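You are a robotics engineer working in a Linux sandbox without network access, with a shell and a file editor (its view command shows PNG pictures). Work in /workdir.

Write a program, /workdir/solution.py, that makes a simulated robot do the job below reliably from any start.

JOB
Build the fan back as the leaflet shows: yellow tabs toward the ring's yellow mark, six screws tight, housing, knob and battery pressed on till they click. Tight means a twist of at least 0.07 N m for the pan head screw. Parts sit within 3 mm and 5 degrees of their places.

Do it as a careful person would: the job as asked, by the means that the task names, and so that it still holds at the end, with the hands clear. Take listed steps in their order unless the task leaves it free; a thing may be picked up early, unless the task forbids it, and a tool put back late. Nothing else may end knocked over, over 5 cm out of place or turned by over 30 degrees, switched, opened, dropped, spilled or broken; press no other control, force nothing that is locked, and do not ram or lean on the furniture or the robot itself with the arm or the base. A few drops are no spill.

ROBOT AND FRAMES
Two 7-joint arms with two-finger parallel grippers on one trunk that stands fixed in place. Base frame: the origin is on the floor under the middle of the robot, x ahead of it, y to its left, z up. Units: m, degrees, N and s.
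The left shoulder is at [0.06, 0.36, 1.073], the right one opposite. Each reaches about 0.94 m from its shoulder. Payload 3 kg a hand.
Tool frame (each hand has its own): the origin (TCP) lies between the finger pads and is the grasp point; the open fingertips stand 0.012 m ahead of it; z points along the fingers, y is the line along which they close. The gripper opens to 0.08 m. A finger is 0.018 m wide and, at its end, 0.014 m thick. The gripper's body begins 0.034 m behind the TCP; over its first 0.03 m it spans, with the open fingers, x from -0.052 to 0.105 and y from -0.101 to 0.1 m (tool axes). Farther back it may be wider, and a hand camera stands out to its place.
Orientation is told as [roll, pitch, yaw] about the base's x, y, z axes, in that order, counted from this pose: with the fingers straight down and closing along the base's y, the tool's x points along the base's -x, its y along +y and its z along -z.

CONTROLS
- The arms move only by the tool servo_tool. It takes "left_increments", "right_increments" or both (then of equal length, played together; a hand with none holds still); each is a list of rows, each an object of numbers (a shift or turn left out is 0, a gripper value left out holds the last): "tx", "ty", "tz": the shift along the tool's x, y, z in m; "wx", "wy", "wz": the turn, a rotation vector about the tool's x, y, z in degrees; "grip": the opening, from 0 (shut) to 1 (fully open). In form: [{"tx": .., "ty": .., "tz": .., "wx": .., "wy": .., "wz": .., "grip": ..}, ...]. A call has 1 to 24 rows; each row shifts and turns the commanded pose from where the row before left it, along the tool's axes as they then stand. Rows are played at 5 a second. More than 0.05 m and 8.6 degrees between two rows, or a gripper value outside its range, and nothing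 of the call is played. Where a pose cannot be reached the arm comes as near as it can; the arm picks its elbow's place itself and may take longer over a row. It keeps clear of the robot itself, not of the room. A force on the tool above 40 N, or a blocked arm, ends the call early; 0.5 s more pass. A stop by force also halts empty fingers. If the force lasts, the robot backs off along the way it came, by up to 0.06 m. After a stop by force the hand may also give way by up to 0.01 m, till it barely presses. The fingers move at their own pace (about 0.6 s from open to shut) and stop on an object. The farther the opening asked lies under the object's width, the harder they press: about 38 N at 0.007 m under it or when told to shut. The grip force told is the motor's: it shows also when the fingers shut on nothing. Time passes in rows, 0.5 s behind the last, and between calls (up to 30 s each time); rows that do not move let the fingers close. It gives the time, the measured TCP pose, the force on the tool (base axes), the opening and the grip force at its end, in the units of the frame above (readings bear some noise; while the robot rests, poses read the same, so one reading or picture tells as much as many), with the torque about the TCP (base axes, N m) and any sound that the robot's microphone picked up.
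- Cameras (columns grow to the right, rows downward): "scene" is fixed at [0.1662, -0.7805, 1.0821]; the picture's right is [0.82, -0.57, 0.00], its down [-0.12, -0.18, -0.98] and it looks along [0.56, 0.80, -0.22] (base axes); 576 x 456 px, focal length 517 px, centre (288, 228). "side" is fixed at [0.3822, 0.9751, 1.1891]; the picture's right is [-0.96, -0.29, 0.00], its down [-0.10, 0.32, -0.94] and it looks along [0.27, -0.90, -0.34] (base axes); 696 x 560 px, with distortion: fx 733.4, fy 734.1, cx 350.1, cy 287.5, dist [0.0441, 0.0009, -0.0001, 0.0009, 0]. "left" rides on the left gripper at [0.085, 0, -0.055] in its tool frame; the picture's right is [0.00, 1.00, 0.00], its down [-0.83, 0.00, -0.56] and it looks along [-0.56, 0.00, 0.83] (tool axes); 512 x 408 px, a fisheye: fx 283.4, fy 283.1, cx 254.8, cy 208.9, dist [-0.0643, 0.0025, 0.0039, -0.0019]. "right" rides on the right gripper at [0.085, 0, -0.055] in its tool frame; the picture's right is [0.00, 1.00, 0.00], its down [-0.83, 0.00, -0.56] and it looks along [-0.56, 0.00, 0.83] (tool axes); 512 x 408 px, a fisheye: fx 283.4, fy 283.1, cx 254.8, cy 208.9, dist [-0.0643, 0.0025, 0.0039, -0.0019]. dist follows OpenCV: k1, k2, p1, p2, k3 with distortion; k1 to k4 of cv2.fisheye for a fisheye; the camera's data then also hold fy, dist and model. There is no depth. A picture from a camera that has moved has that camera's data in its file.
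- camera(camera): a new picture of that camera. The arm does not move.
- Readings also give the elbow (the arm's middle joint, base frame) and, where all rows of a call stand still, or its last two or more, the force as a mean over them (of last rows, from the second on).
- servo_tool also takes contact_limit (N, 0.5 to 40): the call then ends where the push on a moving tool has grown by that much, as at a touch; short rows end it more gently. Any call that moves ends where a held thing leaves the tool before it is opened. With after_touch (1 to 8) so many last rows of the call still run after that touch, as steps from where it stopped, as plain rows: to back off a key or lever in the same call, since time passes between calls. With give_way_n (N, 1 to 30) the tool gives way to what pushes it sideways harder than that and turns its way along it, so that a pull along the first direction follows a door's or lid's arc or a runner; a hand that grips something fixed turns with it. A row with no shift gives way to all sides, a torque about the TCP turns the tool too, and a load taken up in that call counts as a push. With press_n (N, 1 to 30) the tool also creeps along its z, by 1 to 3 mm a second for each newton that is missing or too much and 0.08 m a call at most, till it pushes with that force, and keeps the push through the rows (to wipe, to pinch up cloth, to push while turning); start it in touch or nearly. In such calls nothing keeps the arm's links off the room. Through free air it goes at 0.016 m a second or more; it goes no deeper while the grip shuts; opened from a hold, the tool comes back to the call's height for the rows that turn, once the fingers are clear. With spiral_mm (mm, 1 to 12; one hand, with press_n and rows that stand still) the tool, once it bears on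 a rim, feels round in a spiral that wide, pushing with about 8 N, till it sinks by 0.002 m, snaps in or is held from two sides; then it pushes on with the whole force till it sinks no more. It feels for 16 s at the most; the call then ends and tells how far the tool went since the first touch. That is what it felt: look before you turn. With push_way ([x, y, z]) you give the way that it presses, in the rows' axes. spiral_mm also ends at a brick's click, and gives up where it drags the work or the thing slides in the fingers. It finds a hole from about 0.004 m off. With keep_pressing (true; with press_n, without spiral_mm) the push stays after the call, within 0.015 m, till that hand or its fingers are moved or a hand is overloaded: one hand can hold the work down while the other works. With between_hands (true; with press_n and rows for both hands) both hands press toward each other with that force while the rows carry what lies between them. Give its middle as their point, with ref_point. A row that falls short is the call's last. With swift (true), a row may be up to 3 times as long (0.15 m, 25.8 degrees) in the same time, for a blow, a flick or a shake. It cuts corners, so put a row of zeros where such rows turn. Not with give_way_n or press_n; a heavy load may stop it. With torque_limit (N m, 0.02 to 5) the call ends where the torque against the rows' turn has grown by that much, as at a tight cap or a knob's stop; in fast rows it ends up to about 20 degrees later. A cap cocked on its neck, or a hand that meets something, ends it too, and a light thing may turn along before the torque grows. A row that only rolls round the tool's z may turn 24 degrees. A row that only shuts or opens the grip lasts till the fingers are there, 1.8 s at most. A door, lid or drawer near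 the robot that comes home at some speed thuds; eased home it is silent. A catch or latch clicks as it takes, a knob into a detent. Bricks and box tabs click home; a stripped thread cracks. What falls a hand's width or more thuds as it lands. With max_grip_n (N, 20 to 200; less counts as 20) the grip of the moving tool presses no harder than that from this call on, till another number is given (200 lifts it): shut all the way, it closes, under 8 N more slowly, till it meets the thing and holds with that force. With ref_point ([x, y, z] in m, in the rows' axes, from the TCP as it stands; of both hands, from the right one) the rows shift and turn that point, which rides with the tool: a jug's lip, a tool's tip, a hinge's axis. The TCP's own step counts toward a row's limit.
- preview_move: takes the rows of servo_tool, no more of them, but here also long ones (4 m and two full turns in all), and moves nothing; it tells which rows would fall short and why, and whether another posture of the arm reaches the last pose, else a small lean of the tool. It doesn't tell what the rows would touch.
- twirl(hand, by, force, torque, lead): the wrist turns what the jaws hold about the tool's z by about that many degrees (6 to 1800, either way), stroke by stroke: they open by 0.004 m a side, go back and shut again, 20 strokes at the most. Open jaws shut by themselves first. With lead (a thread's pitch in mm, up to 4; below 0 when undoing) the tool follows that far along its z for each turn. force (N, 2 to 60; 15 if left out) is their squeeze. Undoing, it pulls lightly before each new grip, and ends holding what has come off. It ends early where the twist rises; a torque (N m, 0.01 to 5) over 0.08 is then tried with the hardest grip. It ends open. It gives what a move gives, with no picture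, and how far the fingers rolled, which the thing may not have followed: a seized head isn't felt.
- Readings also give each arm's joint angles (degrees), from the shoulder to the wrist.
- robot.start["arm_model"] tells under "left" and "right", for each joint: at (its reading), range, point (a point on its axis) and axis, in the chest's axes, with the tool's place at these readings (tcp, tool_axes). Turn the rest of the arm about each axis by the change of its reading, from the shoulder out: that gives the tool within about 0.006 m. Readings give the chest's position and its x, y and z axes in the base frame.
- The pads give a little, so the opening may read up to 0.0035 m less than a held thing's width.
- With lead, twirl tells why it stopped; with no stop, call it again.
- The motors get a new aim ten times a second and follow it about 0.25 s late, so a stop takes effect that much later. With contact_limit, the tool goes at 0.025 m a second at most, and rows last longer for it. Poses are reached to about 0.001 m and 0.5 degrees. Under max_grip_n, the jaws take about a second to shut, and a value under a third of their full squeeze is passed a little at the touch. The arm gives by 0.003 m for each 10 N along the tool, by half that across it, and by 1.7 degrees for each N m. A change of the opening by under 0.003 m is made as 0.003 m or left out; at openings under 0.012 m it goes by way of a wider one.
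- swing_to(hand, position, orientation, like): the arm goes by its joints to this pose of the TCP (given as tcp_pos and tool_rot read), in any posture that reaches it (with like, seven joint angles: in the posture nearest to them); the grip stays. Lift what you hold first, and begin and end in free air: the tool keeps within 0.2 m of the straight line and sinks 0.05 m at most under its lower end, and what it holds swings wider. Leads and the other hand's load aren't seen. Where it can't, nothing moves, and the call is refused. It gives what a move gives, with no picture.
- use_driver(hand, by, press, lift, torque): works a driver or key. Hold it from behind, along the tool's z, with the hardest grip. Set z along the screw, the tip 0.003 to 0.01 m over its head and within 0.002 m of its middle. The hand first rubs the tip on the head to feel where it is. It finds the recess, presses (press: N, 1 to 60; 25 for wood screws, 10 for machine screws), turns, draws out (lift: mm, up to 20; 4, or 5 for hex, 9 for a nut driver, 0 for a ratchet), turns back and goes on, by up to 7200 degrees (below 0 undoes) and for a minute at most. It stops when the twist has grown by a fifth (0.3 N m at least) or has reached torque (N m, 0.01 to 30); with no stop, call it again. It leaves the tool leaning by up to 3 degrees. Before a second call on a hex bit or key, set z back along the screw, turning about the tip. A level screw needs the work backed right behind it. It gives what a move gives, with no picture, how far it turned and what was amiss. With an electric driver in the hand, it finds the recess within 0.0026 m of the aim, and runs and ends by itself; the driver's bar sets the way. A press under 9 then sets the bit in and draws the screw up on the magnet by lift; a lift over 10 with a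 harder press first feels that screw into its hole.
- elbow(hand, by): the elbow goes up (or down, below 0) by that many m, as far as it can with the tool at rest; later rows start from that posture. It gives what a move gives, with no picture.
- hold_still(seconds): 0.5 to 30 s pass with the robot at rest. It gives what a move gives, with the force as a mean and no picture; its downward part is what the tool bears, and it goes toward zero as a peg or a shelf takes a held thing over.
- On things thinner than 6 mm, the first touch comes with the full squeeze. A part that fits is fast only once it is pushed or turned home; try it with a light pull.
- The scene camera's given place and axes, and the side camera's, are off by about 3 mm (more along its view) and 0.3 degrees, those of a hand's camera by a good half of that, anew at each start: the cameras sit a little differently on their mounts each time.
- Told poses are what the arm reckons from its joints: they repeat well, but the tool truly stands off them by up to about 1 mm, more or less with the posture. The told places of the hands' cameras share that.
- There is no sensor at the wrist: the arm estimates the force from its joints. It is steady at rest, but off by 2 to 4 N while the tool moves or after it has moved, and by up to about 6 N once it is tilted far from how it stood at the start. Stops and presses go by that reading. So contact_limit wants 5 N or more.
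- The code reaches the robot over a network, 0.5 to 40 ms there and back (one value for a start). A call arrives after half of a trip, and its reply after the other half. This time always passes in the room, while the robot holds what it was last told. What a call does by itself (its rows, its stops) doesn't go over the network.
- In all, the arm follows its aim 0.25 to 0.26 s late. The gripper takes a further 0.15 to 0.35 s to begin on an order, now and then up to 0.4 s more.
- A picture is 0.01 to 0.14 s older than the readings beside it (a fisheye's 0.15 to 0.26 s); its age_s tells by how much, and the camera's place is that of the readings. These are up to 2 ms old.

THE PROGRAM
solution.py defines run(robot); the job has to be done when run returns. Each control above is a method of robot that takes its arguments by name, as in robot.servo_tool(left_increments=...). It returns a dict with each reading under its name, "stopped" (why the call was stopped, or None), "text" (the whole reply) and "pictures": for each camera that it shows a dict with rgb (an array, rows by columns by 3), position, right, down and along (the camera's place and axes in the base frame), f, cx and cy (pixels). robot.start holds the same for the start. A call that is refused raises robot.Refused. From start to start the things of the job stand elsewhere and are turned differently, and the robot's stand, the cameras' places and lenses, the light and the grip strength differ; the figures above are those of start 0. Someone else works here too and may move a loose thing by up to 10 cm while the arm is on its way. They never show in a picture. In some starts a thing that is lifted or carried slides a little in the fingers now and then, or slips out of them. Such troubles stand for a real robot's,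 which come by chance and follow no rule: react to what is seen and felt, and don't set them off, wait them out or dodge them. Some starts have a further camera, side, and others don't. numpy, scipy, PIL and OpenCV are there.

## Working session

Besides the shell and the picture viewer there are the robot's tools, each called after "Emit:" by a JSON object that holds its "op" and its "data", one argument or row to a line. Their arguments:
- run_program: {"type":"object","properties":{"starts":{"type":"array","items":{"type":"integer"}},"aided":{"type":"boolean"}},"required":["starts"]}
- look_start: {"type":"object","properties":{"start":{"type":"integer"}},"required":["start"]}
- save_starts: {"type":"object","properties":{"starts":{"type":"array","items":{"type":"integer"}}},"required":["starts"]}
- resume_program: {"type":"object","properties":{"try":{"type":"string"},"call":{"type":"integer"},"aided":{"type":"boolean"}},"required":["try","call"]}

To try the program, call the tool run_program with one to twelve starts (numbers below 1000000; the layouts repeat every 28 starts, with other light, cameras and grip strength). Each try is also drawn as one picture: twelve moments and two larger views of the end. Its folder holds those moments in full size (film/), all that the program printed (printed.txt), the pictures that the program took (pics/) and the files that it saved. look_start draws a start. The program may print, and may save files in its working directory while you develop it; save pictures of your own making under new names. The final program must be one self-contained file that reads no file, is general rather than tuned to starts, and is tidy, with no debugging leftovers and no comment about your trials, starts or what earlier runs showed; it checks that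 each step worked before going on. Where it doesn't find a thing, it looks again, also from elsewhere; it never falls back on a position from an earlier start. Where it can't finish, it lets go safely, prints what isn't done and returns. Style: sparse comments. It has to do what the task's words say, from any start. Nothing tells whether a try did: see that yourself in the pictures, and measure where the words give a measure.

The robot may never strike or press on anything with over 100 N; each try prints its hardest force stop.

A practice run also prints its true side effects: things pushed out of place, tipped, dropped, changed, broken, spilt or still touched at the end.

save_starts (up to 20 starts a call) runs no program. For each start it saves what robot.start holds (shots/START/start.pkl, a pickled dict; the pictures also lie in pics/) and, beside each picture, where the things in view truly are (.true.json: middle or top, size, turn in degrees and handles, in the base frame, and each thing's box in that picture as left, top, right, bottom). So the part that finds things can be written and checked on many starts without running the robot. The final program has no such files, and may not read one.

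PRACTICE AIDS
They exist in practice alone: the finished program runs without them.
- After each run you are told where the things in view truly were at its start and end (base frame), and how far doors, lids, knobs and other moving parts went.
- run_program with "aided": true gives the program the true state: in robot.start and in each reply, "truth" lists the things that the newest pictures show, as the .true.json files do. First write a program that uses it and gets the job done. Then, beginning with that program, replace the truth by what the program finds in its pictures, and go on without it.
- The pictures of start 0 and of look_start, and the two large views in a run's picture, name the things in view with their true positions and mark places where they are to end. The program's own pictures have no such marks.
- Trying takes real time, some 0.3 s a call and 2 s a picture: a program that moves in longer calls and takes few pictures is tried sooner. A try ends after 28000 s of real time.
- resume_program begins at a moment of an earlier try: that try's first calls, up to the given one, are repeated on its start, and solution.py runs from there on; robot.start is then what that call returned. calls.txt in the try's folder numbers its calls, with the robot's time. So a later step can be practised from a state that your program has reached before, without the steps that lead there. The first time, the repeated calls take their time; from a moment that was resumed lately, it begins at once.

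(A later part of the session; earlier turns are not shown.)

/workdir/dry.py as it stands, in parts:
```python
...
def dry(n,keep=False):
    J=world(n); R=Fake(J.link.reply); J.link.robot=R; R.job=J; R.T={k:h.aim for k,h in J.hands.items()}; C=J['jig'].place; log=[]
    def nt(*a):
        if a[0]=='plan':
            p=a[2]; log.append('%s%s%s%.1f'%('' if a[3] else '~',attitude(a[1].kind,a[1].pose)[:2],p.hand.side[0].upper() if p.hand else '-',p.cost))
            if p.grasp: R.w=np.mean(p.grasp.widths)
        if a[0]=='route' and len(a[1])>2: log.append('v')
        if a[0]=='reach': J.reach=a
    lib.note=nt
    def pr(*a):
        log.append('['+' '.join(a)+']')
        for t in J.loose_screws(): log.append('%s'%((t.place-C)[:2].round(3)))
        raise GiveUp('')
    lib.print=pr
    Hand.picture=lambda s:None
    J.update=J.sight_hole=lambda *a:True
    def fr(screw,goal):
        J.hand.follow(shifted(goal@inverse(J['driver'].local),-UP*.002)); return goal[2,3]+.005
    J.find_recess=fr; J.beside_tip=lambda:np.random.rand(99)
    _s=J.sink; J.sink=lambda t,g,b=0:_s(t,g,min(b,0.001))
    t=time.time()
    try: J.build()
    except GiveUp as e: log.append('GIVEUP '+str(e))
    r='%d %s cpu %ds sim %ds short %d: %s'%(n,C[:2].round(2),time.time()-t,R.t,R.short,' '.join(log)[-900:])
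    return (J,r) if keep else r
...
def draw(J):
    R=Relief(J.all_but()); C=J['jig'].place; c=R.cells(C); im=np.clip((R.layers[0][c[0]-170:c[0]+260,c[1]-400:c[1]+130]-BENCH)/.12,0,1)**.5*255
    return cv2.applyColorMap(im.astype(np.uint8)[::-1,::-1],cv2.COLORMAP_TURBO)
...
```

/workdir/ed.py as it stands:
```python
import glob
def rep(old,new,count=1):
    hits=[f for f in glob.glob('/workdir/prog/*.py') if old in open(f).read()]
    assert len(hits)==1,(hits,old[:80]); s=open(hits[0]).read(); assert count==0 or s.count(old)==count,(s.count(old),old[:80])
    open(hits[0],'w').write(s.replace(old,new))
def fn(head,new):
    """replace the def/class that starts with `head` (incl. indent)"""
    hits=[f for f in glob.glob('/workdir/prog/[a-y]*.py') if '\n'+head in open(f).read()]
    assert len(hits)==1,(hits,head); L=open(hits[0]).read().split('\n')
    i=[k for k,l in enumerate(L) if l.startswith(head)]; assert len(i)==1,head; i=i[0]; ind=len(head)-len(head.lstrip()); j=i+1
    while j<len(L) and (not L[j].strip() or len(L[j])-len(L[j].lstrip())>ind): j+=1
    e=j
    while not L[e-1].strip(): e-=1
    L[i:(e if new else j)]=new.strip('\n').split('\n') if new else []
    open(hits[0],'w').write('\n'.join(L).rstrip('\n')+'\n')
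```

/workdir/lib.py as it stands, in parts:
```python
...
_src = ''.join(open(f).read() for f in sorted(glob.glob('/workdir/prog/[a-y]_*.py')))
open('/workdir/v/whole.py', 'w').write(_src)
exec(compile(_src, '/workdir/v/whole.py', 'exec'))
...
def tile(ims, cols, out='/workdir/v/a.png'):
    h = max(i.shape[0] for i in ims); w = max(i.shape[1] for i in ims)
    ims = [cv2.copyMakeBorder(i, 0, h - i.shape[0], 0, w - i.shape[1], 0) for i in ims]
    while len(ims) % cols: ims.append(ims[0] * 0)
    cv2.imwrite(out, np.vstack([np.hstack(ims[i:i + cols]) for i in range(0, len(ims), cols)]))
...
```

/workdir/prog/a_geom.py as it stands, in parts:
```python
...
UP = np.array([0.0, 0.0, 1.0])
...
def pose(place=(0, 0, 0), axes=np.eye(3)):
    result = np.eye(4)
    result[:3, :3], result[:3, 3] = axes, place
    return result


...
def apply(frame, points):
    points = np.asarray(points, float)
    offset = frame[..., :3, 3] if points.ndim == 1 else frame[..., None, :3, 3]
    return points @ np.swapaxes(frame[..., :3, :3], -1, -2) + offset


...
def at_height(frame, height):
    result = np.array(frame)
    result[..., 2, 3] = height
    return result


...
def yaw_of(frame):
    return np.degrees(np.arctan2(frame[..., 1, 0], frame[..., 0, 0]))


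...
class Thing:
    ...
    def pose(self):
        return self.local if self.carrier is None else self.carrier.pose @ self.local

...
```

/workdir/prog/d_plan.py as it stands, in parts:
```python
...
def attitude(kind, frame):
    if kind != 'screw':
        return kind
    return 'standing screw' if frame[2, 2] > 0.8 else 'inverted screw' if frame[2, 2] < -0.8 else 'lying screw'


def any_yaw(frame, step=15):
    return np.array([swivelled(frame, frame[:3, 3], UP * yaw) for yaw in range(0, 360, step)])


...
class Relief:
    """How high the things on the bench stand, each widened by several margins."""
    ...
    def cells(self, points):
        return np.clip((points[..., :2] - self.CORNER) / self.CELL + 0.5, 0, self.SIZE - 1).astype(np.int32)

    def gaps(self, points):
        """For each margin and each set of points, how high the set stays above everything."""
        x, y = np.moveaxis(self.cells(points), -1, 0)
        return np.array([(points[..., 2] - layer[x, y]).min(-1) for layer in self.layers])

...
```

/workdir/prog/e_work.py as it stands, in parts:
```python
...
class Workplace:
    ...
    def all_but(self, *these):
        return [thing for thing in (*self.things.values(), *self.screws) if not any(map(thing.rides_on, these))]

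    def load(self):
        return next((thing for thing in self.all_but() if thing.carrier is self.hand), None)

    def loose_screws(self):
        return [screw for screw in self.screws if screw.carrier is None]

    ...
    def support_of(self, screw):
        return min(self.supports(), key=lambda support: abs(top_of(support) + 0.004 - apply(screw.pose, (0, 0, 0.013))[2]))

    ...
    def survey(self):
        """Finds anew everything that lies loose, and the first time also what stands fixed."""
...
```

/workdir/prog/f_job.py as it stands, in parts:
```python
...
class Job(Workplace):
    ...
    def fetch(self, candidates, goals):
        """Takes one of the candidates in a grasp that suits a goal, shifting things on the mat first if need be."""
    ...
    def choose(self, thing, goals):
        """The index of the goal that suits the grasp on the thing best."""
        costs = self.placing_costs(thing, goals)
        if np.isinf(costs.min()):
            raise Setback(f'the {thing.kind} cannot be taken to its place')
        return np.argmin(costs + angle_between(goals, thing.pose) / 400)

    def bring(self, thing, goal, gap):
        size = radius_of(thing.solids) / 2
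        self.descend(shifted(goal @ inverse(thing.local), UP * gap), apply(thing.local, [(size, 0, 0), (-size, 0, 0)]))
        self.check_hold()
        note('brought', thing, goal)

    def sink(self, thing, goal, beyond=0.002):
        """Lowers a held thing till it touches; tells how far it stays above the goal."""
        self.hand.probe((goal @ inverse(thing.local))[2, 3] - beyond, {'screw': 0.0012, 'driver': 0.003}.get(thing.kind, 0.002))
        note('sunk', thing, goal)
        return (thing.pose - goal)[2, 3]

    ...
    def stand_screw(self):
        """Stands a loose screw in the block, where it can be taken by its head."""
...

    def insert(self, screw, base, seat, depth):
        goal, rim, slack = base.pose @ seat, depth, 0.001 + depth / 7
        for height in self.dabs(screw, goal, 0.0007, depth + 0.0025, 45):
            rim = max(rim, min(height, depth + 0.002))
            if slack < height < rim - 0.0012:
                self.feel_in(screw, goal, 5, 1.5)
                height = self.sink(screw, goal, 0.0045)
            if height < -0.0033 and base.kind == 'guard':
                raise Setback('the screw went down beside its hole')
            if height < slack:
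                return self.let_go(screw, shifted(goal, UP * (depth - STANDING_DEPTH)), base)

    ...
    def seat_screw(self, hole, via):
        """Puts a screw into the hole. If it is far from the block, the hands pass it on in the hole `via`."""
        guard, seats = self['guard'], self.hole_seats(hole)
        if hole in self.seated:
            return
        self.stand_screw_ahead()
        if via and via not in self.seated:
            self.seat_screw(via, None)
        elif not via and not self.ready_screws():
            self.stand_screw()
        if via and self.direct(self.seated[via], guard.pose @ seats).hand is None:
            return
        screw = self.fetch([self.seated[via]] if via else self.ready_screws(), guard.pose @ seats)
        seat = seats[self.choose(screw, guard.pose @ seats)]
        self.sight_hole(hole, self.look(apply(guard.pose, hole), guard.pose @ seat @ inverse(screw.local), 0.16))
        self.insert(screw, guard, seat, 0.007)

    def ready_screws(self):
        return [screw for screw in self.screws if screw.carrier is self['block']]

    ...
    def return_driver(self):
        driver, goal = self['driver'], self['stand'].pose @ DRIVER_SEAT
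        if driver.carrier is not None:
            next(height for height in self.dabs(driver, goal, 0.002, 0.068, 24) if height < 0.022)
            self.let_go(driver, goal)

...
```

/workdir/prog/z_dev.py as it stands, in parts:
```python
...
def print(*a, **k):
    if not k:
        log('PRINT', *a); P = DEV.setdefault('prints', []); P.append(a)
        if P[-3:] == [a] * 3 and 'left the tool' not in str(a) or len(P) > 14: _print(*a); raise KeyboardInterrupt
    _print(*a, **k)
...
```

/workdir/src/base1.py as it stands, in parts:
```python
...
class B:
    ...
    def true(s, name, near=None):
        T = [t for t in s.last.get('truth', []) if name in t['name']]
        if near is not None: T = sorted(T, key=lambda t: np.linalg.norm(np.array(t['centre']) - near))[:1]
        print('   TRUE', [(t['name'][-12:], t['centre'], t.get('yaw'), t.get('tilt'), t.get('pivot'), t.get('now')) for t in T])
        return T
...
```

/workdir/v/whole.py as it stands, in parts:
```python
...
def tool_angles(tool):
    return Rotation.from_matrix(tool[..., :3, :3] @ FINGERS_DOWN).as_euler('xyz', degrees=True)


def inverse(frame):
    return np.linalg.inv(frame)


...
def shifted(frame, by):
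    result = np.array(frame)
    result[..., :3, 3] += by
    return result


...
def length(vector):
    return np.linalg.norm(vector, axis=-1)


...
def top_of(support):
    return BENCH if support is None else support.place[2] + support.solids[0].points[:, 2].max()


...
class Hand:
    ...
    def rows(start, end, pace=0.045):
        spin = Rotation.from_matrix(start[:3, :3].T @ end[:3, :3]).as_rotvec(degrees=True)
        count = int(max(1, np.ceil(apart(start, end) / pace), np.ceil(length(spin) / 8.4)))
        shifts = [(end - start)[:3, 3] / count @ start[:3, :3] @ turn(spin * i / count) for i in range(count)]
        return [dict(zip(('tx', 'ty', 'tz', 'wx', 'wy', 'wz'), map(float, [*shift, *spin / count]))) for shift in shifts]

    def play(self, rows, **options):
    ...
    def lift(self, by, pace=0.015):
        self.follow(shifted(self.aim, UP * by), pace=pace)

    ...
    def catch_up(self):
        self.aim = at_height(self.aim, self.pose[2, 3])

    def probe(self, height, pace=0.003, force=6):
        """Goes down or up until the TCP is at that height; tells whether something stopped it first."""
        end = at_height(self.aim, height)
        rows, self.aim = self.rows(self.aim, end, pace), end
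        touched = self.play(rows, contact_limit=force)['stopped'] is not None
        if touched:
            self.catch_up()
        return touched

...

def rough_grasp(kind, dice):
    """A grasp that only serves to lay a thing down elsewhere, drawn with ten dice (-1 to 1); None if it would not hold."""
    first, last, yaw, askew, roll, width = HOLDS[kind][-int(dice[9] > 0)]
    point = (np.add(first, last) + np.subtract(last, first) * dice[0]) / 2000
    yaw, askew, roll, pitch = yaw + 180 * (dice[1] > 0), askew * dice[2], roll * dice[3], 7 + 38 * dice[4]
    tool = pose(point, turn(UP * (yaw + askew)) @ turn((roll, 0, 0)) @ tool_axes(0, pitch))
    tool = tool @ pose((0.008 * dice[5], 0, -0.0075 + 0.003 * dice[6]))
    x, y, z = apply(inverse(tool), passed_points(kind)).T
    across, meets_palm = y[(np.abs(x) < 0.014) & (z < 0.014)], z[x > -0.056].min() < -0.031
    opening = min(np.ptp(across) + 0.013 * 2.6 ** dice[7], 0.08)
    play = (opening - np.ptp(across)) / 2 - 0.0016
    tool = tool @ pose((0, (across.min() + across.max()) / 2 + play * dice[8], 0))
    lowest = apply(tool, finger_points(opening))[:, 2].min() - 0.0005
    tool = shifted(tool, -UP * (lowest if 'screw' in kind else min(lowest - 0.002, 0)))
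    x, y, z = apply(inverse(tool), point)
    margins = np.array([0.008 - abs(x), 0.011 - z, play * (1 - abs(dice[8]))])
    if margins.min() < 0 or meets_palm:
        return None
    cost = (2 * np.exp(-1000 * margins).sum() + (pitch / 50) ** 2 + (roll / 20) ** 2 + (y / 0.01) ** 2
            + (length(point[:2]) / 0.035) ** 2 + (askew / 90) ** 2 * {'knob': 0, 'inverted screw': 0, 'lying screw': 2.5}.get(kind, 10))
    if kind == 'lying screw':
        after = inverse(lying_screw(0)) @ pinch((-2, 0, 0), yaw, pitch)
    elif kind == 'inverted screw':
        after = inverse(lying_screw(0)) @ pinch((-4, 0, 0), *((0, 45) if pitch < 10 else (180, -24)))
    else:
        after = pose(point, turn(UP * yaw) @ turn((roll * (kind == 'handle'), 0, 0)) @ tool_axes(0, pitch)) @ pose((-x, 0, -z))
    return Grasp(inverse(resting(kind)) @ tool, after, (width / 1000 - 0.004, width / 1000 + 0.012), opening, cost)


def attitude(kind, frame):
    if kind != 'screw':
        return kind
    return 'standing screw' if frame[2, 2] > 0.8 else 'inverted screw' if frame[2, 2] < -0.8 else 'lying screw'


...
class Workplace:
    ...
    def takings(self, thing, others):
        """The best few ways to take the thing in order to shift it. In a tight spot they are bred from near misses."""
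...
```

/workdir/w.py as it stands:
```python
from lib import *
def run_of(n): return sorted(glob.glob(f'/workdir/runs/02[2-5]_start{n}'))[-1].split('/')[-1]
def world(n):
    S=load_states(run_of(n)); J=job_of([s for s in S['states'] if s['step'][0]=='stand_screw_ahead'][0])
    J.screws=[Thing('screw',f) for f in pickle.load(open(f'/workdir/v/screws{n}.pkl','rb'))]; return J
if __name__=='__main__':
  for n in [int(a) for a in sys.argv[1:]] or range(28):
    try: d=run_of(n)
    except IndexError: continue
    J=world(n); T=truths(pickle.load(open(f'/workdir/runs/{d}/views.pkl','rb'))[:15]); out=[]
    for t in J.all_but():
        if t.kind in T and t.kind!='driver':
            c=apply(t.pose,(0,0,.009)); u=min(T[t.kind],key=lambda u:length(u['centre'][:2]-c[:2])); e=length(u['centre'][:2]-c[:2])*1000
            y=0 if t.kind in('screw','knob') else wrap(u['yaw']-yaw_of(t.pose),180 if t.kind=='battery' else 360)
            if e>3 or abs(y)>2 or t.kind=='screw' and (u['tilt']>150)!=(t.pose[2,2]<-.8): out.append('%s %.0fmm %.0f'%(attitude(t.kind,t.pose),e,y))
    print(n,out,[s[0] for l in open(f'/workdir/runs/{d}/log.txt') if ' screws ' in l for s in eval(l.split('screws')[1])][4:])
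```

Emit:
{"op": "run_program", "data": {
  "starts": [10,17,22,25],
  "aided": true
}}

```text
start 10: the program ran to its end; ended at 388 s after 281 calls; force stops 0; side effects: fb screw3 is still touched; picture: runs/039_start10/film.png
truly, at the start (base frame, m): domed wire guard middle [0.838, 0.415, 0.787], turned -93.0 degrees; short carry handle middle [0.868, -0.133, 0.773], turned 149.0 degrees; pan head screw middle [0.629, -0.147, 0.754], turned -7.0 degrees; pan head screw middle [0.644, -0.097, 0.754], turned 90.0 degrees; pan head screw middle [0.645, -0.216, 0.753], turned -158.0 degrees; pan head screw middle [0.835, -0.232, 0.754], turned -154.0 degrees; pan head screw middle [0.692, -0.21, 0.754], turned -131.0 degrees; pan head screw middle [0.713, -0.271, 0.754], turned -170.0 degrees; control housing middle [0.796, -0.36, 0.766], turned 167.0 degrees; ribbed speed knob middle [0.756, -0.267, 0.758], turned -104.0 degrees; small battery middle [0.696, -0.144, 0.772], turned -94.0 degrees; rim ring middle [0.805, 0.1, 0.778], turned -90.0 degrees
truly, at the end (base frame, m): domed wire guard middle [0.805, 0.1, 0.822], turned -90.0 degrees; short carry handle middle [0.868, -0.133, 0.773], turned 149.0 degrees; pan head screw middle [0.847, -0.126, 0.753], turned -154.0 degrees; pan head screw middle [0.644, -0.097, 0.754], turned 90.0 degrees; pan head screw middle [0.798, 0.038, 0.877], turned 109.0 degrees; pan head screw middle [0.835, -0.232, 0.754], turned -154.0 degrees; pan head screw middle [0.692, -0.21, 0.754], turned -131.0 degrees; pan head screw middle [0.713, -0.271, 0.754], turned -170.0 degrees; control housing middle [0.796, -0.36, 0.766], turned 167.0 degrees; ribbed speed knob middle [0.756, -0.267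, 0.758], turned -104.0 degrees; small battery middle [0.696, -0.144, 0.772], turned -94.0 degrees; rim ring middle [0.805, 0.1, 0.778], turned -90.0 degrees; way bar (green end pushed in: it drives in; red: o middle [0.924, -0.233, 0.858], slid to 0.005 (shut -0.005, open 0.005); electric cross screwdriver middle [0.929, -0.233, 0.909], turned -90.0 degrees; electric cross screwdriver shaft middle [0.93, -0.233, 0.805], turned to -0.0 degrees (shut 0.0, open 360.0); leaflet middle [1.124, 0.169, 0.883], turned -81.0 degrees
truly, parts that move: way bar (green end pushed in: it drives in; red: o slides from -5 (shut) to 5 (open) mm: 5 at the start, 5 to 5 on the way, 5 at the end; electric cross screwdriver shaft turns from 0 (shut) to 360 (open) degrees: -0 at the start, -0 to -0 on the way, -0 at the end
drop: the right arm fell short
drop: the right arm fell short
drop: the right arm fell short

start 17: the program ran to its end; ended at 840 s after 626 calls; force stops 0; side effects: none; picture: runs/039_start17/film.png
truly, at the start (base frame, m): domed wire guard middle [0.524, 0.42, 0.787], turned 9.0 degrees; short carry handle middle [0.63, -0.156, 0.773], turned -131.0 degrees; pan head screw middle [0.601, -0.239, 0.754], turned 30.0 degrees; pan head screw middle [0.488, -0.253, 0.754], turned -35.0 degrees; pan head screw middle [0.461, -0.345, 0.754], turned -91.0 degrees; pan head screw middle [0.74, -0.038, 0.753], turned 5.0 degrees; pan head screw middle [0.728, -0.139, 0.754], turned -19.0 degrees; pan head screw middle [0.398, -0.286, 0.753], turned -108.0 degrees; control housing middle [0.566, -0.35, 0.766], turned -106.0 degrees; ribbed speed knob middle [0.373, -0.328, 0.758], turned 162.0 degrees; small battery middle [0.439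, -0.162, 0.772], turned 81.0 degrees; electric cross screwdriver middle [0.679, -0.283, 0.909], turned -90.0 degrees; cross screwdriver middle [0.68, -0.366, 0.851], turned -90.0 degrees; way bar (green end pushed in: it drives in; red: o middle [0.674, -0.283, 0.858], slid to 0.005 (shut -0.005, open 0.005); rim ring middle [0.555, 0.05, 0.778], turned -90.0 degrees; electric cross screwdriver shaft middle [0.68, -0.283, 0.805], turned to -0.0 degrees (shut 0.0, open 360.0)
truly, at the end (base frame, m): domed wire guard middle [0.555, 0.049, 0.822], turned -90.0 degrees; short carry handle middle [0.461, -0.324, 0.773], turned -60.0 degrees; pan head screw middle [0.379, -0.096, 0.753], turned -80.0 degrees; pan head screw middle [0.487, -0.253, 0.753], turned -88.0 degrees; pan head screw middle [0.51, -0.215, 0.771], turned -144.0 degrees; pan head screw middle [0.74, -0.038, 0.753], turned 5.0 degrees; pan head screw middle [0.728, -0.139, 0.754], turned -19.0 degrees; pan head screw middle [0.54, -0.215, 0.771], turned 155.0 degrees; control housing middle [0.566, -0.35, 0.766], turned -106.0 degrees; ribbed speed knob middle [0.373, -0.328, 0.758], turned 162.0 degrees; small battery middle [0.439, -0.162, 0.772], turned 81.0 degrees
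truly, parts that move: way bar (green end pushed in: it drives in; red: o slides from -5 (shut) to 5 (open) mm: 5 at the start, 5 to 5 on the way, 5 at the end; electric cross screwdriver shaft turns from 0 (shut) to 360 (open) degrees: -0 at the start, -0 to -0 on the way, -0 at the end

start 22: the program ran to its end; ended at 1045 s after 767 calls; force stops 0; side effects: none; picture: runs/039_start22/film.png
truly, at the start (base frame, m): domed wire guard middle [0.663, 0.342, 0.787], turned 61.0 degrees; short carry handle middle [0.81, -0.198, 0.773], turned -89.0 degrees; pan head screw middle [0.531, -0.227, 0.754], turned -140.0 degrees; pan head screw middle [0.598, -0.266, 0.753], turned 136.0 degrees; pan head screw middle [0.531, -0.42, 0.754], turned -50.0 degrees; pan head screw middle [0.751, -0.265, 0.754], turned -9.0 degrees; pan head screw middle [0.581, -0.433, 0.753], turned -149.0 degrees; pan head screw middle [0.656, -0.163, 0.759], turned -31.0 degrees; control housing middle [0.739, -0.387, 0.766], turned -105.0 degrees; ribbed speed knob middle [0.558, -0.355, 0.758], turned 77.0 degrees; small battery middle [0.644, -0.368, 0.772], turned -175.0 degrees; rim ring middle [0.705, 0.0, 0.778], turned -90.0 degrees
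truly, at the end (base frame, m): domed wire guard middle [0.705, -0.002, 0.822], turned -90.0 degrees; short carry handle middle [0.554, -0.246, 0.773], turned -59.0 degrees; pan head screw middle [0.69, -0.205, 0.771], turned -94.0 degrees; pan head screw middle [0.66, -0.235, 0.771], turned 146.0 degrees; pan head screw middle [0.531, -0.42, 0.754], turned -50.0 degrees; pan head screw middle [0.751, -0.265, 0.754], turned -9.0 degrees; pan head screw middle [0.69, -0.265, 0.771], turned -83.0 degrees; pan head screw middle [0.656, -0.163, 0.759], turned -31.0 degrees; control housing middle [0.739, -0.387, 0.766], turned -105.0 degrees; ribbed speed knob middle [0.558, -0.355, 0.758], turned 77.0 degrees; small battery middle [0.644, -0.368, 0.772], turned -175.0 degrees
truly, parts that move: way bar (green end pushed in: it drives in; red: o slides from -5 (shut) to 5 (open) mm: 5 at the start, 5 to 5 on the way, 5 at the end; electric cross screwdriver shaft turns from 0 (shut) to 360 (open) degrees: -0 at the start, -0 to -0 on the way, -0 at the end

start 25: the program ran to its end; ended at 828 s after 620 calls; force stops 0; side effects: none; picture: runs/039_start25/film.png
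truly, at the start (base frame, m): domed wire guard middle [0.754, 0.38, 0.787], turned -27.0 degrees; short carry handle middle [0.648, -0.366, 0.773], turned -125.0 degrees; pan head screw middle [0.83, -0.256, 0.753], turned 9.0 degrees; pan head screw middle [0.642, -0.452, 0.754], turned -34.0 degrees; pan head screw middle [0.626, -0.24, 0.753], turned -161.0 degrees; pan head screw middle [0.758, -0.397, 0.754], turned 16.0 degrees; pan head screw middle [0.779, -0.432, 0.754], turned -37.0 degrees; pan head screw middle [0.739, -0.453, 0.753], turned -141.0 degrees; control housing middle [0.783, -0.326, 0.766], turned 171.0 degrees; ribbed speed knob middle [0.832, -0.201, 0.758], turned -102.0 degrees; small battery middle [0.9, -0.226, 0.772], turned 162.0 degrees; rim ring middle [0.755, 0.0, 0.778], turned -90.0 degrees
truly, at the end (base frame, m): domed wire guard middle [0.755, -0.001, 0.822], turned -90.0 degrees; short carry handle middle [0.606, -0.245, 0.773], turned -150.0 degrees; pan head screw middle [0.83, -0.256, 0.753], turned 9.0 degrees; pan head screw middle [0.71, -0.205, 0.771], turned -35.0 degrees; pan head screw middle [0.74, -0.205, 0.771], turned 24.0 degrees; pan head screw middle [0.758, -0.397, 0.754], turned 16.0 degrees; pan head screw middle [0.779, -0.432, 0.754], turned -37.0 degrees; pan head screw middle [0.739, -0.453, 0.753], turned -141.0 degrees; control housing middle [0.783, -0.326, 0.766], turned 171.0 degrees; ribbed speed knob middle [0.832, -0.201, 0.758], turned -102.0 degrees; small battery middle [0.9, -0.226, 0.772], turned 162.0 degrees
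truly, parts that move: way bar (green end pushed in: it drives in; red: o slides from -5 (shut) to 5 (open) mm: 5 at the start, 5 to 5 on the way, 5 at the end; electric cross screwdriver shaft turns from 0 (shut) to 360 (open) degrees: -0 at the start, -0 to -0 on the way, -0 at the end
```

```bash
cd /workdir && for s in 17 22 25 10; do echo == $s; grep -h "grasp\|swing [0-9]\|PRINT\|   ! \|screws \|plan" runs/039_start$s/log.txt | grep -v "sank and" | sed 's/np.float64//g; s/  */ /g; s/, / /g' | cut -c1-135; done
```

```text
== 17
70 80 screws [(0.94 'l' 488 -252) (0.94 'l' 728 -138) (0.93 'l' 602 -238) (0.93 'l' 399 -286) (0.93 'l' 740 -38) (0.91 'l' 461 -345) (0
77 105 plan guard [523.1 419.9 750.0] left 0.0 direct [ 0. 0. 10.]
165 228 screws [(0.95 'l' 739 -37) (0.94 'l' 728 -137) (0.94 'l' 600 9) (0.93 'l' 399 -286) (0.93 'l' 602 -237) (0.92 'l' 489 -252) (0.
173 248 plan lying screw [597.4 -0.3 845.0] right 4.2 detour [ 2. 3. 125.]
200 288 plan lying screw [481.4 -325.9 751.8] right 0.3 direct [ 0. 45. 120.]
300 411 screws [(0.95 'l' 728 -138) (0.94 'l' 399 -286) (0.94 'l' 740 -38) (0.93 'l' 379 -96) (0.91 'l' 489 -252) (0.74 'i' 592 -375) (
366 500 screws [(0.96 'l' 727 -138) (0.94 'l' 740 -37) (0.92 'l' 379 -95) (0.92 'l' 513 50) (0.92 'l' 489 -252) (0.65 'l' 482 102) (0.5
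374 522 plan lying screw [507.5 56.1 845.0] left 3.7 detour [ -1. 3. 159.]
403 562 plan lying screw [381.4 -145.9 751.8] left 0.6 direct [ 0. 45. 150.]
445 615 grasp [ 2. 1. 80.] off [9.2 -1.6 -0.3] open 38.7
470 650 handle swing 0.60 2 now tilt 3 err [1.0 -1.1 2.7] yaw 0.1 tilt 0
481 664 grasp [26. 32. 97.] off [1.2 -0.5 -0.2] open 22.4
497 681 handle swing 0.68 1 now tilt 1 err [1.1 -0.7 2.0] yaw -0.8 tilt 0
507 693 grasp [ -4. 3. -83.] off [3.0 0.5 -0.2] open 25.2
527 718 handle swing 0.55 4 now tilt 4 err [0.0 -0.3 0.5] yaw 0.7 tilt 3
541 737 grasp [ 20. 29. -74.] off [-1.9 -0.5 -0.7] open 26.6
557 754 handle swing 0.64 4 now tilt 4 err [0.3 0.6 -0.8] yaw 0.6 tilt 3
565 765 grasp [ -3. -22. 71.] off [5.6 -1.8 0.3] open 29.6
588 792 handle swing 0.51 3 now tilt 4 err [-0.3 -0.7 1.7] yaw -0.3 tilt 1
596 803 grasp [ 15. 18. 108.] off [0.6 0.5 -0.5] open 34.9
610 820 handle swing 0.66 3 now tilt 3 err [-1.8 -0.6 -0.1] yaw 1.1 tilt 1
== 22
70 85 screws [(0.95 'l' 750 -267) (0.94 'l' 599 -267) (0.93 'l' 581 -434) (0.93 'l' 532 -227) (0.91 'l' 532 -420) (0.9 'i' 657 -165)]
80 112 plan guard [662.5 341.8 750.0] left 0.0 direct [ 0. 0. 61.]
179 245 screws [(0.95 'l' 751 -266) (0.93 'l' 532 -227) (0.92 'l' 581 -433) (0.92 'l' 664 -1) (0.92 'l' 531 -420) (0.91 'l' 707 91) (0.
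190 269 plan lying screw [656.0 4.2 845.0] left 1.4 detour [ -1. -3. -177.]
225 313 plan lying screw [531.0 -176.6 751.8] left 0.2 direct [ 0. 45. 180.]
364 499 screws [(0.94 'l' 751 -266) (0.93 'l' 581 -433) (0.92 'l' 531 -420) (0.89 'i' 657 -165) (0.87 'l' 698 68) (0.85 'l' 695 67) (0.
372 522 plan lying screw [710.3 70.0 845.0] right 3.0 direct [ 0. 45. 163.]
380 535 plan lying screw [691.0 64.0 845.0] right 2.2 detour [-2. -3. 34.]
402 567 plan lying screw [566.0 -246.6 751.8] right 0.0 direct [ 0. 45. 150.]
411 577 plan inverted screw [554.8 -239.9 768.0] right 1.4 detour [-0. -2. 45.]
436 609 plan lying screw [566.0 -246.6 751.8] right 0.0 direct [ 0. 45. 150.]
541 748 screws [(0.94 'l' 751 -266) (0.9 'i' 657 -164) (0.89 'l' 531 -419) (0.87 'l' 670 25) (0.83 'l' 773 -5) (0.8 'l' 864 19) (0.72 '
552 771 plan lying screw [777.9 -0.4 845.0] left 1.6 direct [ 0. 45. -141.]
584 810 grasp [ -4. -11. 70.] off [9.4 -3.2 0.7] open 48.2
603 837 handle swing 0.57 1 now tilt 0 err [1.9 -0.4 -2.9] yaw -0.3 tilt 1
620 860 grasp [ 16. -15. 102.] off [0.1 0.9 -0.1] open 17.3
636 879 handle swing 0.53 5 now tilt 4 err [0.3 -1.2 1.9] yaw 1.9 tilt 0
648 893 grasp [-3. 17. 97.] off [-2.4 -0.3 -0.1] open 25.1
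663 910 handle swing 0.65 4 now tilt 4 err [-1.8 0.4 0.2] yaw 0.7 tilt 1
673 923 grasp [ 21. 31. 125.] off [-2.3 0.7 -0.5] open 25.5
689 941 handle swing 0.56 5 now tilt 5 err [0.6 2.7 0.2] yaw 1.8 tilt 2
702 958 grasp [ -3. -18. 110.] off [-0.8 -0.1 0.0] open 25.2
720 980 handle swing 0.58 4 now tilt 4 err [0.6 0.7 1.7] yaw 1.0 tilt 2
736 1003 grasp [ 17. 30. 105.] off [0.1 0.3 -0.0] open 44.7
752 1023 handle swing 0.68 2 now tilt 2 err [-2.8 -1.8 -1.8] yaw 0.9 tilt 0
== 25
71 81 screws [(0.96 'l' 830 -258) (0.95 'l' 625 -242) (0.94 'l' 780 -434) (0.94 'l' 741 -455) (0.94 'l' 640 -455) (0.94 'l' 758 -399) (
81 110 plan guard [753.7 380.9 750.0] left 0.1 direct [ 0. 0. -27.]
181 238 screws [(0.96 'l' 758 -399) (0.95 'l' 740 -455) (0.95 'l' 779 -434) (0.94 'l' 641 -455) (0.94 'l' 830 -257) (0.92 'l' 774 57) (
191 262 plan lying screw [780.7 65.1 845.0] left 2.5 direct [ 0. 45. -141.]
196 268 plan lying screw [780.9 66.6 845.0] left 2.3 detour [-0. -7. 20.]
215 297 plan lying screw [581.5 -234.7 751.8] right 0.6 direct [ 0. 45. 150.]
329 443 screws [(0.95 'l' 758 -399) (0.95 'l' 830 -258) (0.94 'l' 768 184) (0.94 'l' 779 -434) (0.93 'l' 739 -456) (0.79 'l' 759 -267) 
391 531 screws [(0.95 'l' 758 -399) (0.94 'l' 810 -19) (0.94 'l' 779 -434) (0.94 'l' 740 -455) (0.92 'l' 829 -256) (0.78 'l' 759 -267) 
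398 549 plan lying screw [813.7 -27.5 845.0] right 2.2 detour [ 0. -12. -9.]
419 578 plan lying screw [621.5 -239.7 751.8] right 0.0 direct [ 0. 45. 150.]
463 633 grasp [-1. 11. 90.] off [0.8 0.0 0.0] open 16.8
478 651 handle swing 0.64 1 now tilt 1 err [1.9 -0.1 -2.4] yaw 0.4 tilt 0
487 663 grasp [-26. 8. 68.] off [-2.7 1.6 -0.9] open 37.7
503 682 handle swing 0.61 10 now tilt 9 err [2.2 1.5 -0.8] yaw -0.4 tilt 8
510 692 grasp [ 5. 22. 82.] off [-3.4 0.7 0.4] open 28.2
523 707 handle swing 0.70 5 now tilt 5 err [2.2 -0.3 -1.8] yaw -0.9 tilt 6
530 717 grasp [ 22. 7. -99.] off [-0.0 0.7 0.2] open 42.3
546 738 handle swing 0.62 11 now tilt 11 err [-0.1 1.2 -0.2] yaw -0.1 tilt 8
556 750 grasp [ 5. 12. 91.] off [-4.9 -0.0 0.4] open 26.6
575 774 handle swing 0.71 7 now tilt 7 err [-1.7 -0.6 -1.1] yaw 0.0 tilt 7
588 791 grasp [-19. 32. 94.] off [-3.1 -0.7 -0.3] open 20.7
605 809 handle swing 0.68 11 now tilt 11 err [1.0 1.5 -3.5] yaw 0.1 tilt 10
== 10
69 77 screws [(0.94 'l' 713 -271) (0.94 'l' 643 -98) (0.94 'l' 628 -147) (0.92 'l' 838 -231) (0.92 'l' 645 -216) (0.91 'l' 691 -209) (0
78 104 plan guard [838.2 414.8 750.0] left 0.2 direct [ 0. 0. -3.]
128 170 ! right hand out of reach approached as far as the arm can: row 2 (row 2: the arm is stretched; short by 0.016 m and 1.0 degree
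128 170 PRINT drop: the right arm fell short
182 240 screws [(0.95 'l' 714 -271) (0.94 'l' 848 -128) (0.94 'l' 837 -230) (0.94 'l' 643 -98) (0.93 'l' 692 -210) (0.92 'l' 646 -217) 
206 281 ! right hand out of reach approached as far as the arm can: row 2 (row 2: the arm is stretched; short by 0.021 m and 2.0 degree
206 281 PRINT drop: the right arm fell short
258 347 screws [(0.94 'l' 691 -208) (0.94 'l' 643 -98) (0.94 'l' 849 -126) (0.93 'l' 714 -272) (0.93 'l' 837 -231) (0.91 'l' 617 -276)]
281 388 ! right hand out of reach approached as far as the arm can: row 1 (row 1: the arm is stretched; short by 0.015 m and 4.0 degree
281 388 PRINT drop: the right arm fell short
```

```bash
cd /workdir && export OMP_NUM_THREADS=1 OPENBLAS_NUM_THREADS=1 && cp -r prog keep/prog_039 && sed -i 's/J.find_recess=fr;/J.in_doubt=False; J.sight_swing=lambda h:0; J.find_recess=fr;/' dry.py && (timeout 3000 python dry.py > v/dry.txt 2>&1 &) ; python - <<'E'
from dry import *
J=world(20); C=J['jig'].place
for t in J.all_but(): print(t.kind,((t.place-C)*1000).round(),round(yaw_of(t.pose)), attitude(t.kind,t.pose), np.degrees(np.arctan2(t.pose[1,2],t.pose[0,2])).round() if t.kind=='screw' else '')
a=draw(J); b=cv2.imread('shots/20/pics/000_scene.png'); 
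import glob; print(glob.glob('shots/20/pics/*.png'))
tile([a.astype(np.uint8),b],2)
E
```

```text
ring [ 0.  0. 12.] -90 ring 
jig [0. 0. 0.] -90 jig 
stand [ 125. -373.    0.] 0 stand 
driver [ 125. -331.    6.] 0 driver 
block [ -29. -235.    0.] 180 block 
guard [  1. 334.   0.] -129 guard 
housing [  -9. -462.    0.] 63 housing 
battery [-114. -353.    0.] 131 battery 
handle [  82. -242.    0.] -86 handle 
knob [-101. -222.    0.] -1 knob 
backdrop [-654.   50. -750.] 0 backdrop 
screw [-192. -140.    2.] 66 lying screw -114.0
screw [-188. -372.    2.] 122 lying screw -58.0
screw [-166. -206.    2.] -10 lying screw 170.0
screw [ 167. -245.    2.] 170 lying screw -10.0
screw [-154. -232.    2.] 61 lying screw -119.0
screw [ 141. -192.    2.] 179 lying screw -1.0
['shots/20/pics/000_scene.png', 'shots/20/pics/000_left.png', 'shots/20/pics/000_right.png', 'shots/20/pics/000_side.png']
```

View /workdir/v/a.png

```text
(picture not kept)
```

```bash
cd /workdir; export OMP_NUM_THREADS=1 OPENBLAS_NUM_THREADS=1; pgrep -fc dry.py; cut -c1-260 v/dry.txt; python - <<'E'
import json,glob
for n in (20,2,14,9):
    for f in glob.glob(f'shots/{n}/pics/*.true.json'):
        T=json.load(open(f)); T=T if isinstance(T,list) else T.get('things',T)
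        L=[t for t in T if t['name']=='leaflet']
        if L: print(n,{k:v for k,v in L[0].items() if k!='box'}); break
E
cat w.py
```

```text
4
1 [0.76 0.05] cpu 35s sim 1193s short 2: lyR0.0 lyR0.0 lyR2.9 ~lyR2.5 lyR0.4 ~lyR1.7 lyR0.5 ~lyR2.4 lyR0.5 guL0.0 stR1.7 v stR1.8 drR0.0 guL0.6 v stR1.7 v stR2.3 drR0.0 ~haR2.3 haR0.0 stR1.9 stR0.7 drR0.0 guL1.2 v ~hoR4.7 hoR0.9 knR2.0 baR0.4
0 [0.75 0.1 ] cpu 46s sim 1305s short 0: lyR0.2 lyL0.6 v ~lyR1.0 v lyL0.6 v ~lyR2.1 v lyL1.1 v ~lyR4.0 v lyR0.1 ~lyR2.0 lyR0.5 guL0.0 stL1.6 stL2.5 drR0.6 guL0.6 stR1.6 stR2.7 drR0.0 guL0.6 ~haR3.0 v haR0.0 stR0.8 stR0.7 drR0.0 guL1.0 hoR2.4 knR3.4 baR1.3
2 [0.61 0.1 ] cpu 38s sim 1010s short 0: lyR2.4 lyL2.6 v ~lyL2.3 lyL0.4 ~lyR4.1 v lyR0.7 ~lyR7.4 lyR2.4 ~lyR8.0 lyL1.1 v guL0.0 stL1.1 stL1.1 stL1.8 stR2.4 drR0.0 haR0.9 stR0.8 stR1.0 drR0.0 hoR0.1 knR0.1 baR0.2
3 [ 0.76 -0.  ] cpu 35s sim 1157s short 0: lyR0.0 lyL0.9 v lyR1.6 v ~lyR2.5 lyR0.5 ~lyR2.4 lyR0.5 ~lyR5.9 lyR2.4 v guL0.1 stR1.7 v stR1.8 drR0.0 guR0.1 stR1.1 stR1.7 drR0.0 ~haR2.8 haR0.3 stR0.8 stL3.2 v v stR1.3 v drR0.1 guR0.1 hoR0.8 knR1.1 baR0.0
5 [0.6 0.1] cpu 31s sim 987s short 0: lyR0.0 lyR0.2 lyR0.2 ~lyR2.6 lyR0.5 ~lyR3.1 lyR0.8 ~lyR6.8 lyR1.9 guL0.0 stL1.1 stL1.1 stL1.8 stR2.3 drR0.0 ~haR1.9 haR0.0 stR0.8 stR1.0 drR0.0 hoR2.8 knR0.2 baR0.2
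4 [0.81 0.1 ] cpu 50s sim 1373s short 0: lyR0.1 lyR3.0 ~lyR1.4 lyR0.1 ~lyR0.6 lyR0.1 ~lyR2.6 lyR0.5 ~lyR1.8 lyR0.5 guL0.3 stR1.7 stL3.4 v v stR1.6 drR0.3 guL1.1 v stR1.7 stR2.2 drR0.3 guL1.0 v v ~haR2.4 v haR0.3 stR1.5 stR1.1 drR0.3 guL1.1 v v hoR5.7 ~knR1.0 k
6 [0.71 0.1 ] cpu 50s sim 1107s short 0: lyR0.2 lyR2.4 lyR2.5 ~lyR2.7 lyR0.1 ~lyR1.7 lyR0.1 ~lyR2.5 lyR0.1 guL0.0 stL1.5 stR2.5 drR0.0 guL0.6 stL1.1 stL1.8 drR0.6 v haR3.2 stL1.7 v v stL1.0 drR0.7 guR0.6 hoR0.8 ~knR4.1 knR0.8 baR0.0
7 [0.81 0.1 ] cpu 57s sim 1433s short 0: ~lyR2.3 lyR0.5 ~lyR2.5 lyL1.1 v ~lyR3.8 v lyR0.0 ~lyR2.1 lyR0.5 ~lyR5.4 lyR1.4 ~lyR4.6 lyR1.8 guL0.3 stR1.7 stL4.4 v stR1.7 drR0.3 guL1.3 v stR1.7 stR2.5 drR0.3 guL1.0 v v ~haR4.6 v haR0.3 stR1.5 stR1.1 drR0.3 guL1.1 v 
8 [0.46 0.05] cpu 68s sim 1030s short 0: lyR0.7 lyR2.0 lyL6.2 v ~lyL6.7 lyR2.2 v ~lyR14.4 lyL4.6 v ~lyL14.6 lyL4.4 guL0.2 stL1.1 stL1.0 stL1.8 stR2.5 drR0.0 haL1.7 v stL0.8 stL0.7 drL0.6 hoR1.5 v knL0.9 v baL1.0
2 {'name': 'leaflet', 'centre': [0.943, 0.038, 0.883], 'size': [0.42, 0.193, 0.265], 'yaw': -94.0, 'tilt': 0, 'foot_top_z': [0.75, 1.015]}
14 {'name': 'leaflet', 'centre': [0.863, 0.009, 0.883], 'size': [0.42, 0.193, 0.265], 'yaw': -98.0, 'tilt': 0, 'foot_top_z': [0.75, 1.015]}
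from lib import *
def run_of(n): return sorted(glob.glob(f'/workdir/runs/02[2-5]_start{n}'))[-1].split('/')[-1]
def world(n):
    S=load_states(run_of(n)); J=job_of([s for s in S['states'] if s['step'][0]=='stand_screw_ahead'][0])
    J.screws=[Thing('screw',f) for f in pickle.load(open(f'/workdir/v/screws{n}.pkl','rb'))]; return J
if __name__=='__main__':
  for n in [int(a) for a in sys.argv[1:]] or range(28):
    try: d=run_of(n)
    except IndexError: continue
    J=world(n); T=truths(pickle.load(open(f'/workdir/runs/{d}/views.pkl','rb'))[:15]); out=[]
    for t in J.all_but():
        if t.kind in T and t.kind!='driver':
            c=apply(t.pose,(0,0,.009)); u=min(T[t.kind],key=lambda u:length(u['centre'][:2]-c[:2])); e=length(u['centre'][:2]-c[:2])*1000
            y=0 if t.kind in('screw','knob') else wrap(u['yaw']-yaw_of(t.pose),180 if t.kind=='battery' else 360)
            if e>3 or abs(y)>2 or t.kind=='screw' and (u['tilt']>150)!=(t.pose[2,2]<-.8): out.append('%s %.0fmm %.0f'%(attitude(t.kind,t.pose),e,y))
    print(n,out,[s[0] for l in open(f'/workdir/runs/{d}/log.txt') if ' screws ' in l for s in eval(l.split('screws')[1])][4:])
```

```bash
cd /workdir && export OMP_NUM_THREADS=1 OPENBLAS_NUM_THREADS=1; cat > t35.py <<'E'
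import lib,inspect
from dry import *
src=open('v/whole.py').read(); a=src.index('def rough_grasp'); b=src.index('def attitude')
J=world(20); C=J['jig'].place
s=[t for t in J.screws if length((t.place-C)[:2]-(.167,-.245))<.01][0]
others=[t for t in J.all_but(s) if t.kind not in('handle','screw')]
for old,new in (('2.6','2.6'),('0.013 * 2.6','0.019 * 3.8')):
    exec(src[a:b].replace(old,new),vars(lib))
    for k in range(3):
        p=J.takings(s,others)[0]
        print(new,round(p.cost,1),p.hand and (p.hand.side,tool_angles(s.pose@p.grasp.before).round(),round(p.grasp.opening*1000),(inverse(p.grasp.before)@(0,0,.012,1)*1000).round(1)),flush=True)
f=s.local.copy()
for d in ((0,.01),(0,.02),(-.01,.01),(-.01,.02),(0,.03)):
    s.local=shifted(f,(*d,0)); print(d,round(J.takings(s,others)[0].cost,1),flush=True)
E
timeout 560 python t35.py
```

```text
2.6 inf None
2.6 inf None
2.6 inf None
0.019 * 3.8 inf None
0.019 * 3.8 inf None
0.019 * 3.8 inf None
(0, 0.01) inf
(0, 0.02) inf
(-0.01, 0.01) 5.5
(-0.01, 0.02) 3.1
(0, 0.03) 6.5
```

```bash
cd /workdir && export OMP_NUM_THREADS=1 OPENBLAS_NUM_THREADS=1; python - <<'E'
from ed import *
rep("""        elif not via and not self.ready_screws():
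            self.stand_screw()
""","""        elif not via and not self.ready_screws():
            self.rake(self.loose_screws()[0])
            self.stand_screw()
""")
rep("""    def insert(self, screw, base, seat, depth):
""","""    def rake(self, screw):
        \"\"\"Draws a screw out of a corner that the hand does not fit into, with the tip of the driver.\"\"\"
        driver, relief = self['driver'], Relief(self.all_but(screw))
        neck = apply(screw.pose, (0, 0, 0.011)) * (1, 1, 0) + UP * (top_of(self.support_of(screw)) + 0.001)
        strokes = neck + any_yaw(np.eye(4))[:, None, :3, 0] * np.linspace(-0.01, 0.035, 10)[:, None]
        room = ndimage.distance_transform_edt(relief.layers[0] < neck[2] + 0.045)[*relief.cells(strokes[:, -1]).T]
        stroke = strokes[np.argmax(room * (relief.gaps(strokes)[1] > 0))]
        goals = any_yaw(pose(stroke[0]))
        self.fetch([driver], goals)
        goal = goals[self.choose(driver, goals)]
        self.bring(driver, goal, 0.012)
        self.sink(driver, goal, 0.004)
        self.hand.lift(0.001)
        self.hand.slide(shifted(self.hand.aim, stroke[-1] - stroke[0]), 0.002, 6)
        self.hand.lift(0.03)
        self.return_driver()
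        self.survey()

    def insert(self, screw, base, seat, depth):
""")
fn("    def probe(", '''
    def slide(self, end, pace, force):
        """Goes gently to the pose; tells whether something stopped the hand first."""
        rows, self.aim = self.rows(self.aim, end, pace), end
        return self.play(rows, contact_limit=force)['stopped'] is not None

    def probe(self, height, pace=0.003, force=6):
        """Goes down or up until the TCP is at that height; tells whether something stopped it first."""
        touched = self.slide(at_height(self.aim, height), pace, force)
        if touched:
            self.catch_up()
        return touched
''')
rep("""        self.hand.slide(shifted(self.hand.aim, stroke[-1] - stroke[0]), 0.002, 6)
""","""        if self.hand.slide(shifted(self.hand.aim, stroke[-1] - stroke[0]), 0.002, 6):
            self.hand.aim = self.hand.pose
""")
E
sed -n '10,40p' v/dry.txt | cut -c1-400; pgrep -fc dry.py
```

```text
9 [ 0.7 -0. ] cpu 74s sim 1270s short 0: ~lyR4.7 lyR0.3 ~lyR5.7 lyL1.1 v ~lyR7.7 v lyR0.3 ~lyR2.6 lyR0.8 ~lyR7.7 lyL1.5 v ~lyR14.9 v v lyR2.8 v guL0.0 stR1.8 v stR1.0 stR1.8 drR0.0 guR0.0 stR1.7 drR0.0 ~haR4.6 haR2.6 stR0.8 stR0.7 drR0.0 guR0.2 hoR0.8 knR0.1 baR0.0
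10 [0.81 0.1 ] cpu 59s sim 1337s short 0: lyR0.2 ~lyR2.4 lyR0.2 ~lyR2.0 lyR0.2 ~lyR3.5 lyR0.8 ~lyR2.6 lyR0.5 ~lyR2.5 lyR0.8 guL0.3 stR1.7 stL4.4 v v stR1.6 drR0.4 guL1.1 v stR1.7 stR3.3 drR0.4 guL1.0 v v ~haR3.5 v haR0.2 stR1.6 stR1.1 drR0.4 guL1.1 v v hoR6.0 ~knR2.6 knL1.6 v baL1.4
11 [0.65 0.15] cpu 37s sim 1152s short 0: lyR0.0 ~lyR0.8 lyR0.0 ~lyR1.9 lyR0.0 ~lyR1.1 lyR0.2 ~lyR1.8 lyR0.5 ~lyR7.3 lyR2.4 guL0.0 stL1.3 stL1.1 stL2.4 drR0.6 guR0.1 stR1.8 drR0.0 haR3.7 stR0.7 stR0.7 drR0.0 guL1.0 hoR1.6 knR0.8 baR0.0
13 [0.76 0.1 ] cpu 42s sim 1146s short 0: lyR0.0 lyR0.1 lyR0.2 ~lyR2.7 lyR0.1 ~lyR1.9 lyR0.1 ~lyR1.5 lyR0.5 guL0.0 stL1.9 stL2.4 drR0.7 guL0.6 stR1.6 stR1.7 drR0.1 guL0.6 haR3.5 v stR0.8 stR0.7 drR0.1 guL1.0 hoR2.4 knR3.4 baR1.4
12 [0.76 0.05] cpu 49s sim 1158s short 0: lyR0.2 ~lyR6.6 lyR0.9 ~lyR6.3 lyR0.9 ~lyR16.6 lyR2.5 ~lyR6.6 lyR0.6 ~lyR1.8 lyR0.5 guL0.0 stR1.7 v stR1.8 drR0.0 guL0.6 v stR1.7 v stR2.3 drR0.0 haR0.0 stR2.0 stR0.7 drR0.0 guL1.3 v hoR1.7 knR1.7 baR0.9
14 [0.55 0.05] cpu 34s sim 1033s short 0: lyR0.8 ~lyR4.7 lyR0.2 ~lyR3.6 lyR0.3 ~lyR7.3 lyR1.8 ~lyR6.0 lyR2.4 ~lyR7.3 lyL2.4 v guL0.0 stL1.1 stL1.1 stL1.8 stR2.4 drR0.0 haR2.7 stR0.7 stR0.7 drR0.0 hoR0.8 knR1.0 baR0.8
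15 [0.6 0.2] cpu 36s sim 1088s short 0: ~lyL4.0 v lyR0.6 ~lyR1.1 lyR0.0 ~lyR1.5 lyR0.3 ~lyR2.9 lyR0.9 ~lyL9.3 v lyL1.1 ~lyR10.4 lyL4.4 v guL0.0 stL1.1 stL1.1 stL1.8 stL2.4 drL0.0 haL0.0 stL0.7 stL0.7 drL0.0 hoL0.9 knL0.6 baL0.0
17 [0.56 0.05] cpu 68s sim 1063s short 0: ~lyR2.5 lyR0.2 ~lyR2.2 lyR0.0 ~lyR3.3 lyR0.3 ~lyR2.6 lyR0.4 ~lyR7.5 lyR0.8 ~lyR9.8 lyR2.6 guL0.0 stL1.1 stL1.0 stL2.4 stR2.3 drR0.0 haR0.0 stR0.8 stR0.7 drR0.0 hoR0.8 knL1.8 v baL0.5
16 [0.7 0.1] cpu 87s sim 1148s short 0: lyR0.0 lyR0.8 lyR5.3 ~lyR3.6 lyR0.1 ~lyR0.9 lyR0.1 ~lyR1.9 lyR0.5 guL0.0 stL1.5 stR2.4 drR0.0 guR0.6 stR1.1 stR1.7 drR0.0 ~haR3.9 haR0.2 stL1.6 v v stL1.0 drR0.7 guR0.6 hoR0.6 ~knR3.5 knR0.8 baR0.0
18 [0.66 0.  ] cpu 31s sim 1022s short 0: lyR0.1 lyR0.6 lyR1.2 ~lyR1.7 lyR0.2 ~lyR1.8 lyR0.6 ~lyR4.7 lyR0.8 v guL0.0 stR1.7 stR1.0 stL2.8 v stR2.3 drR0.0 haR2.6 stR0.8 stR0.7 drR0.0 hoR0.8 ~knR3.2 knR0.8 baR0.0
4
```

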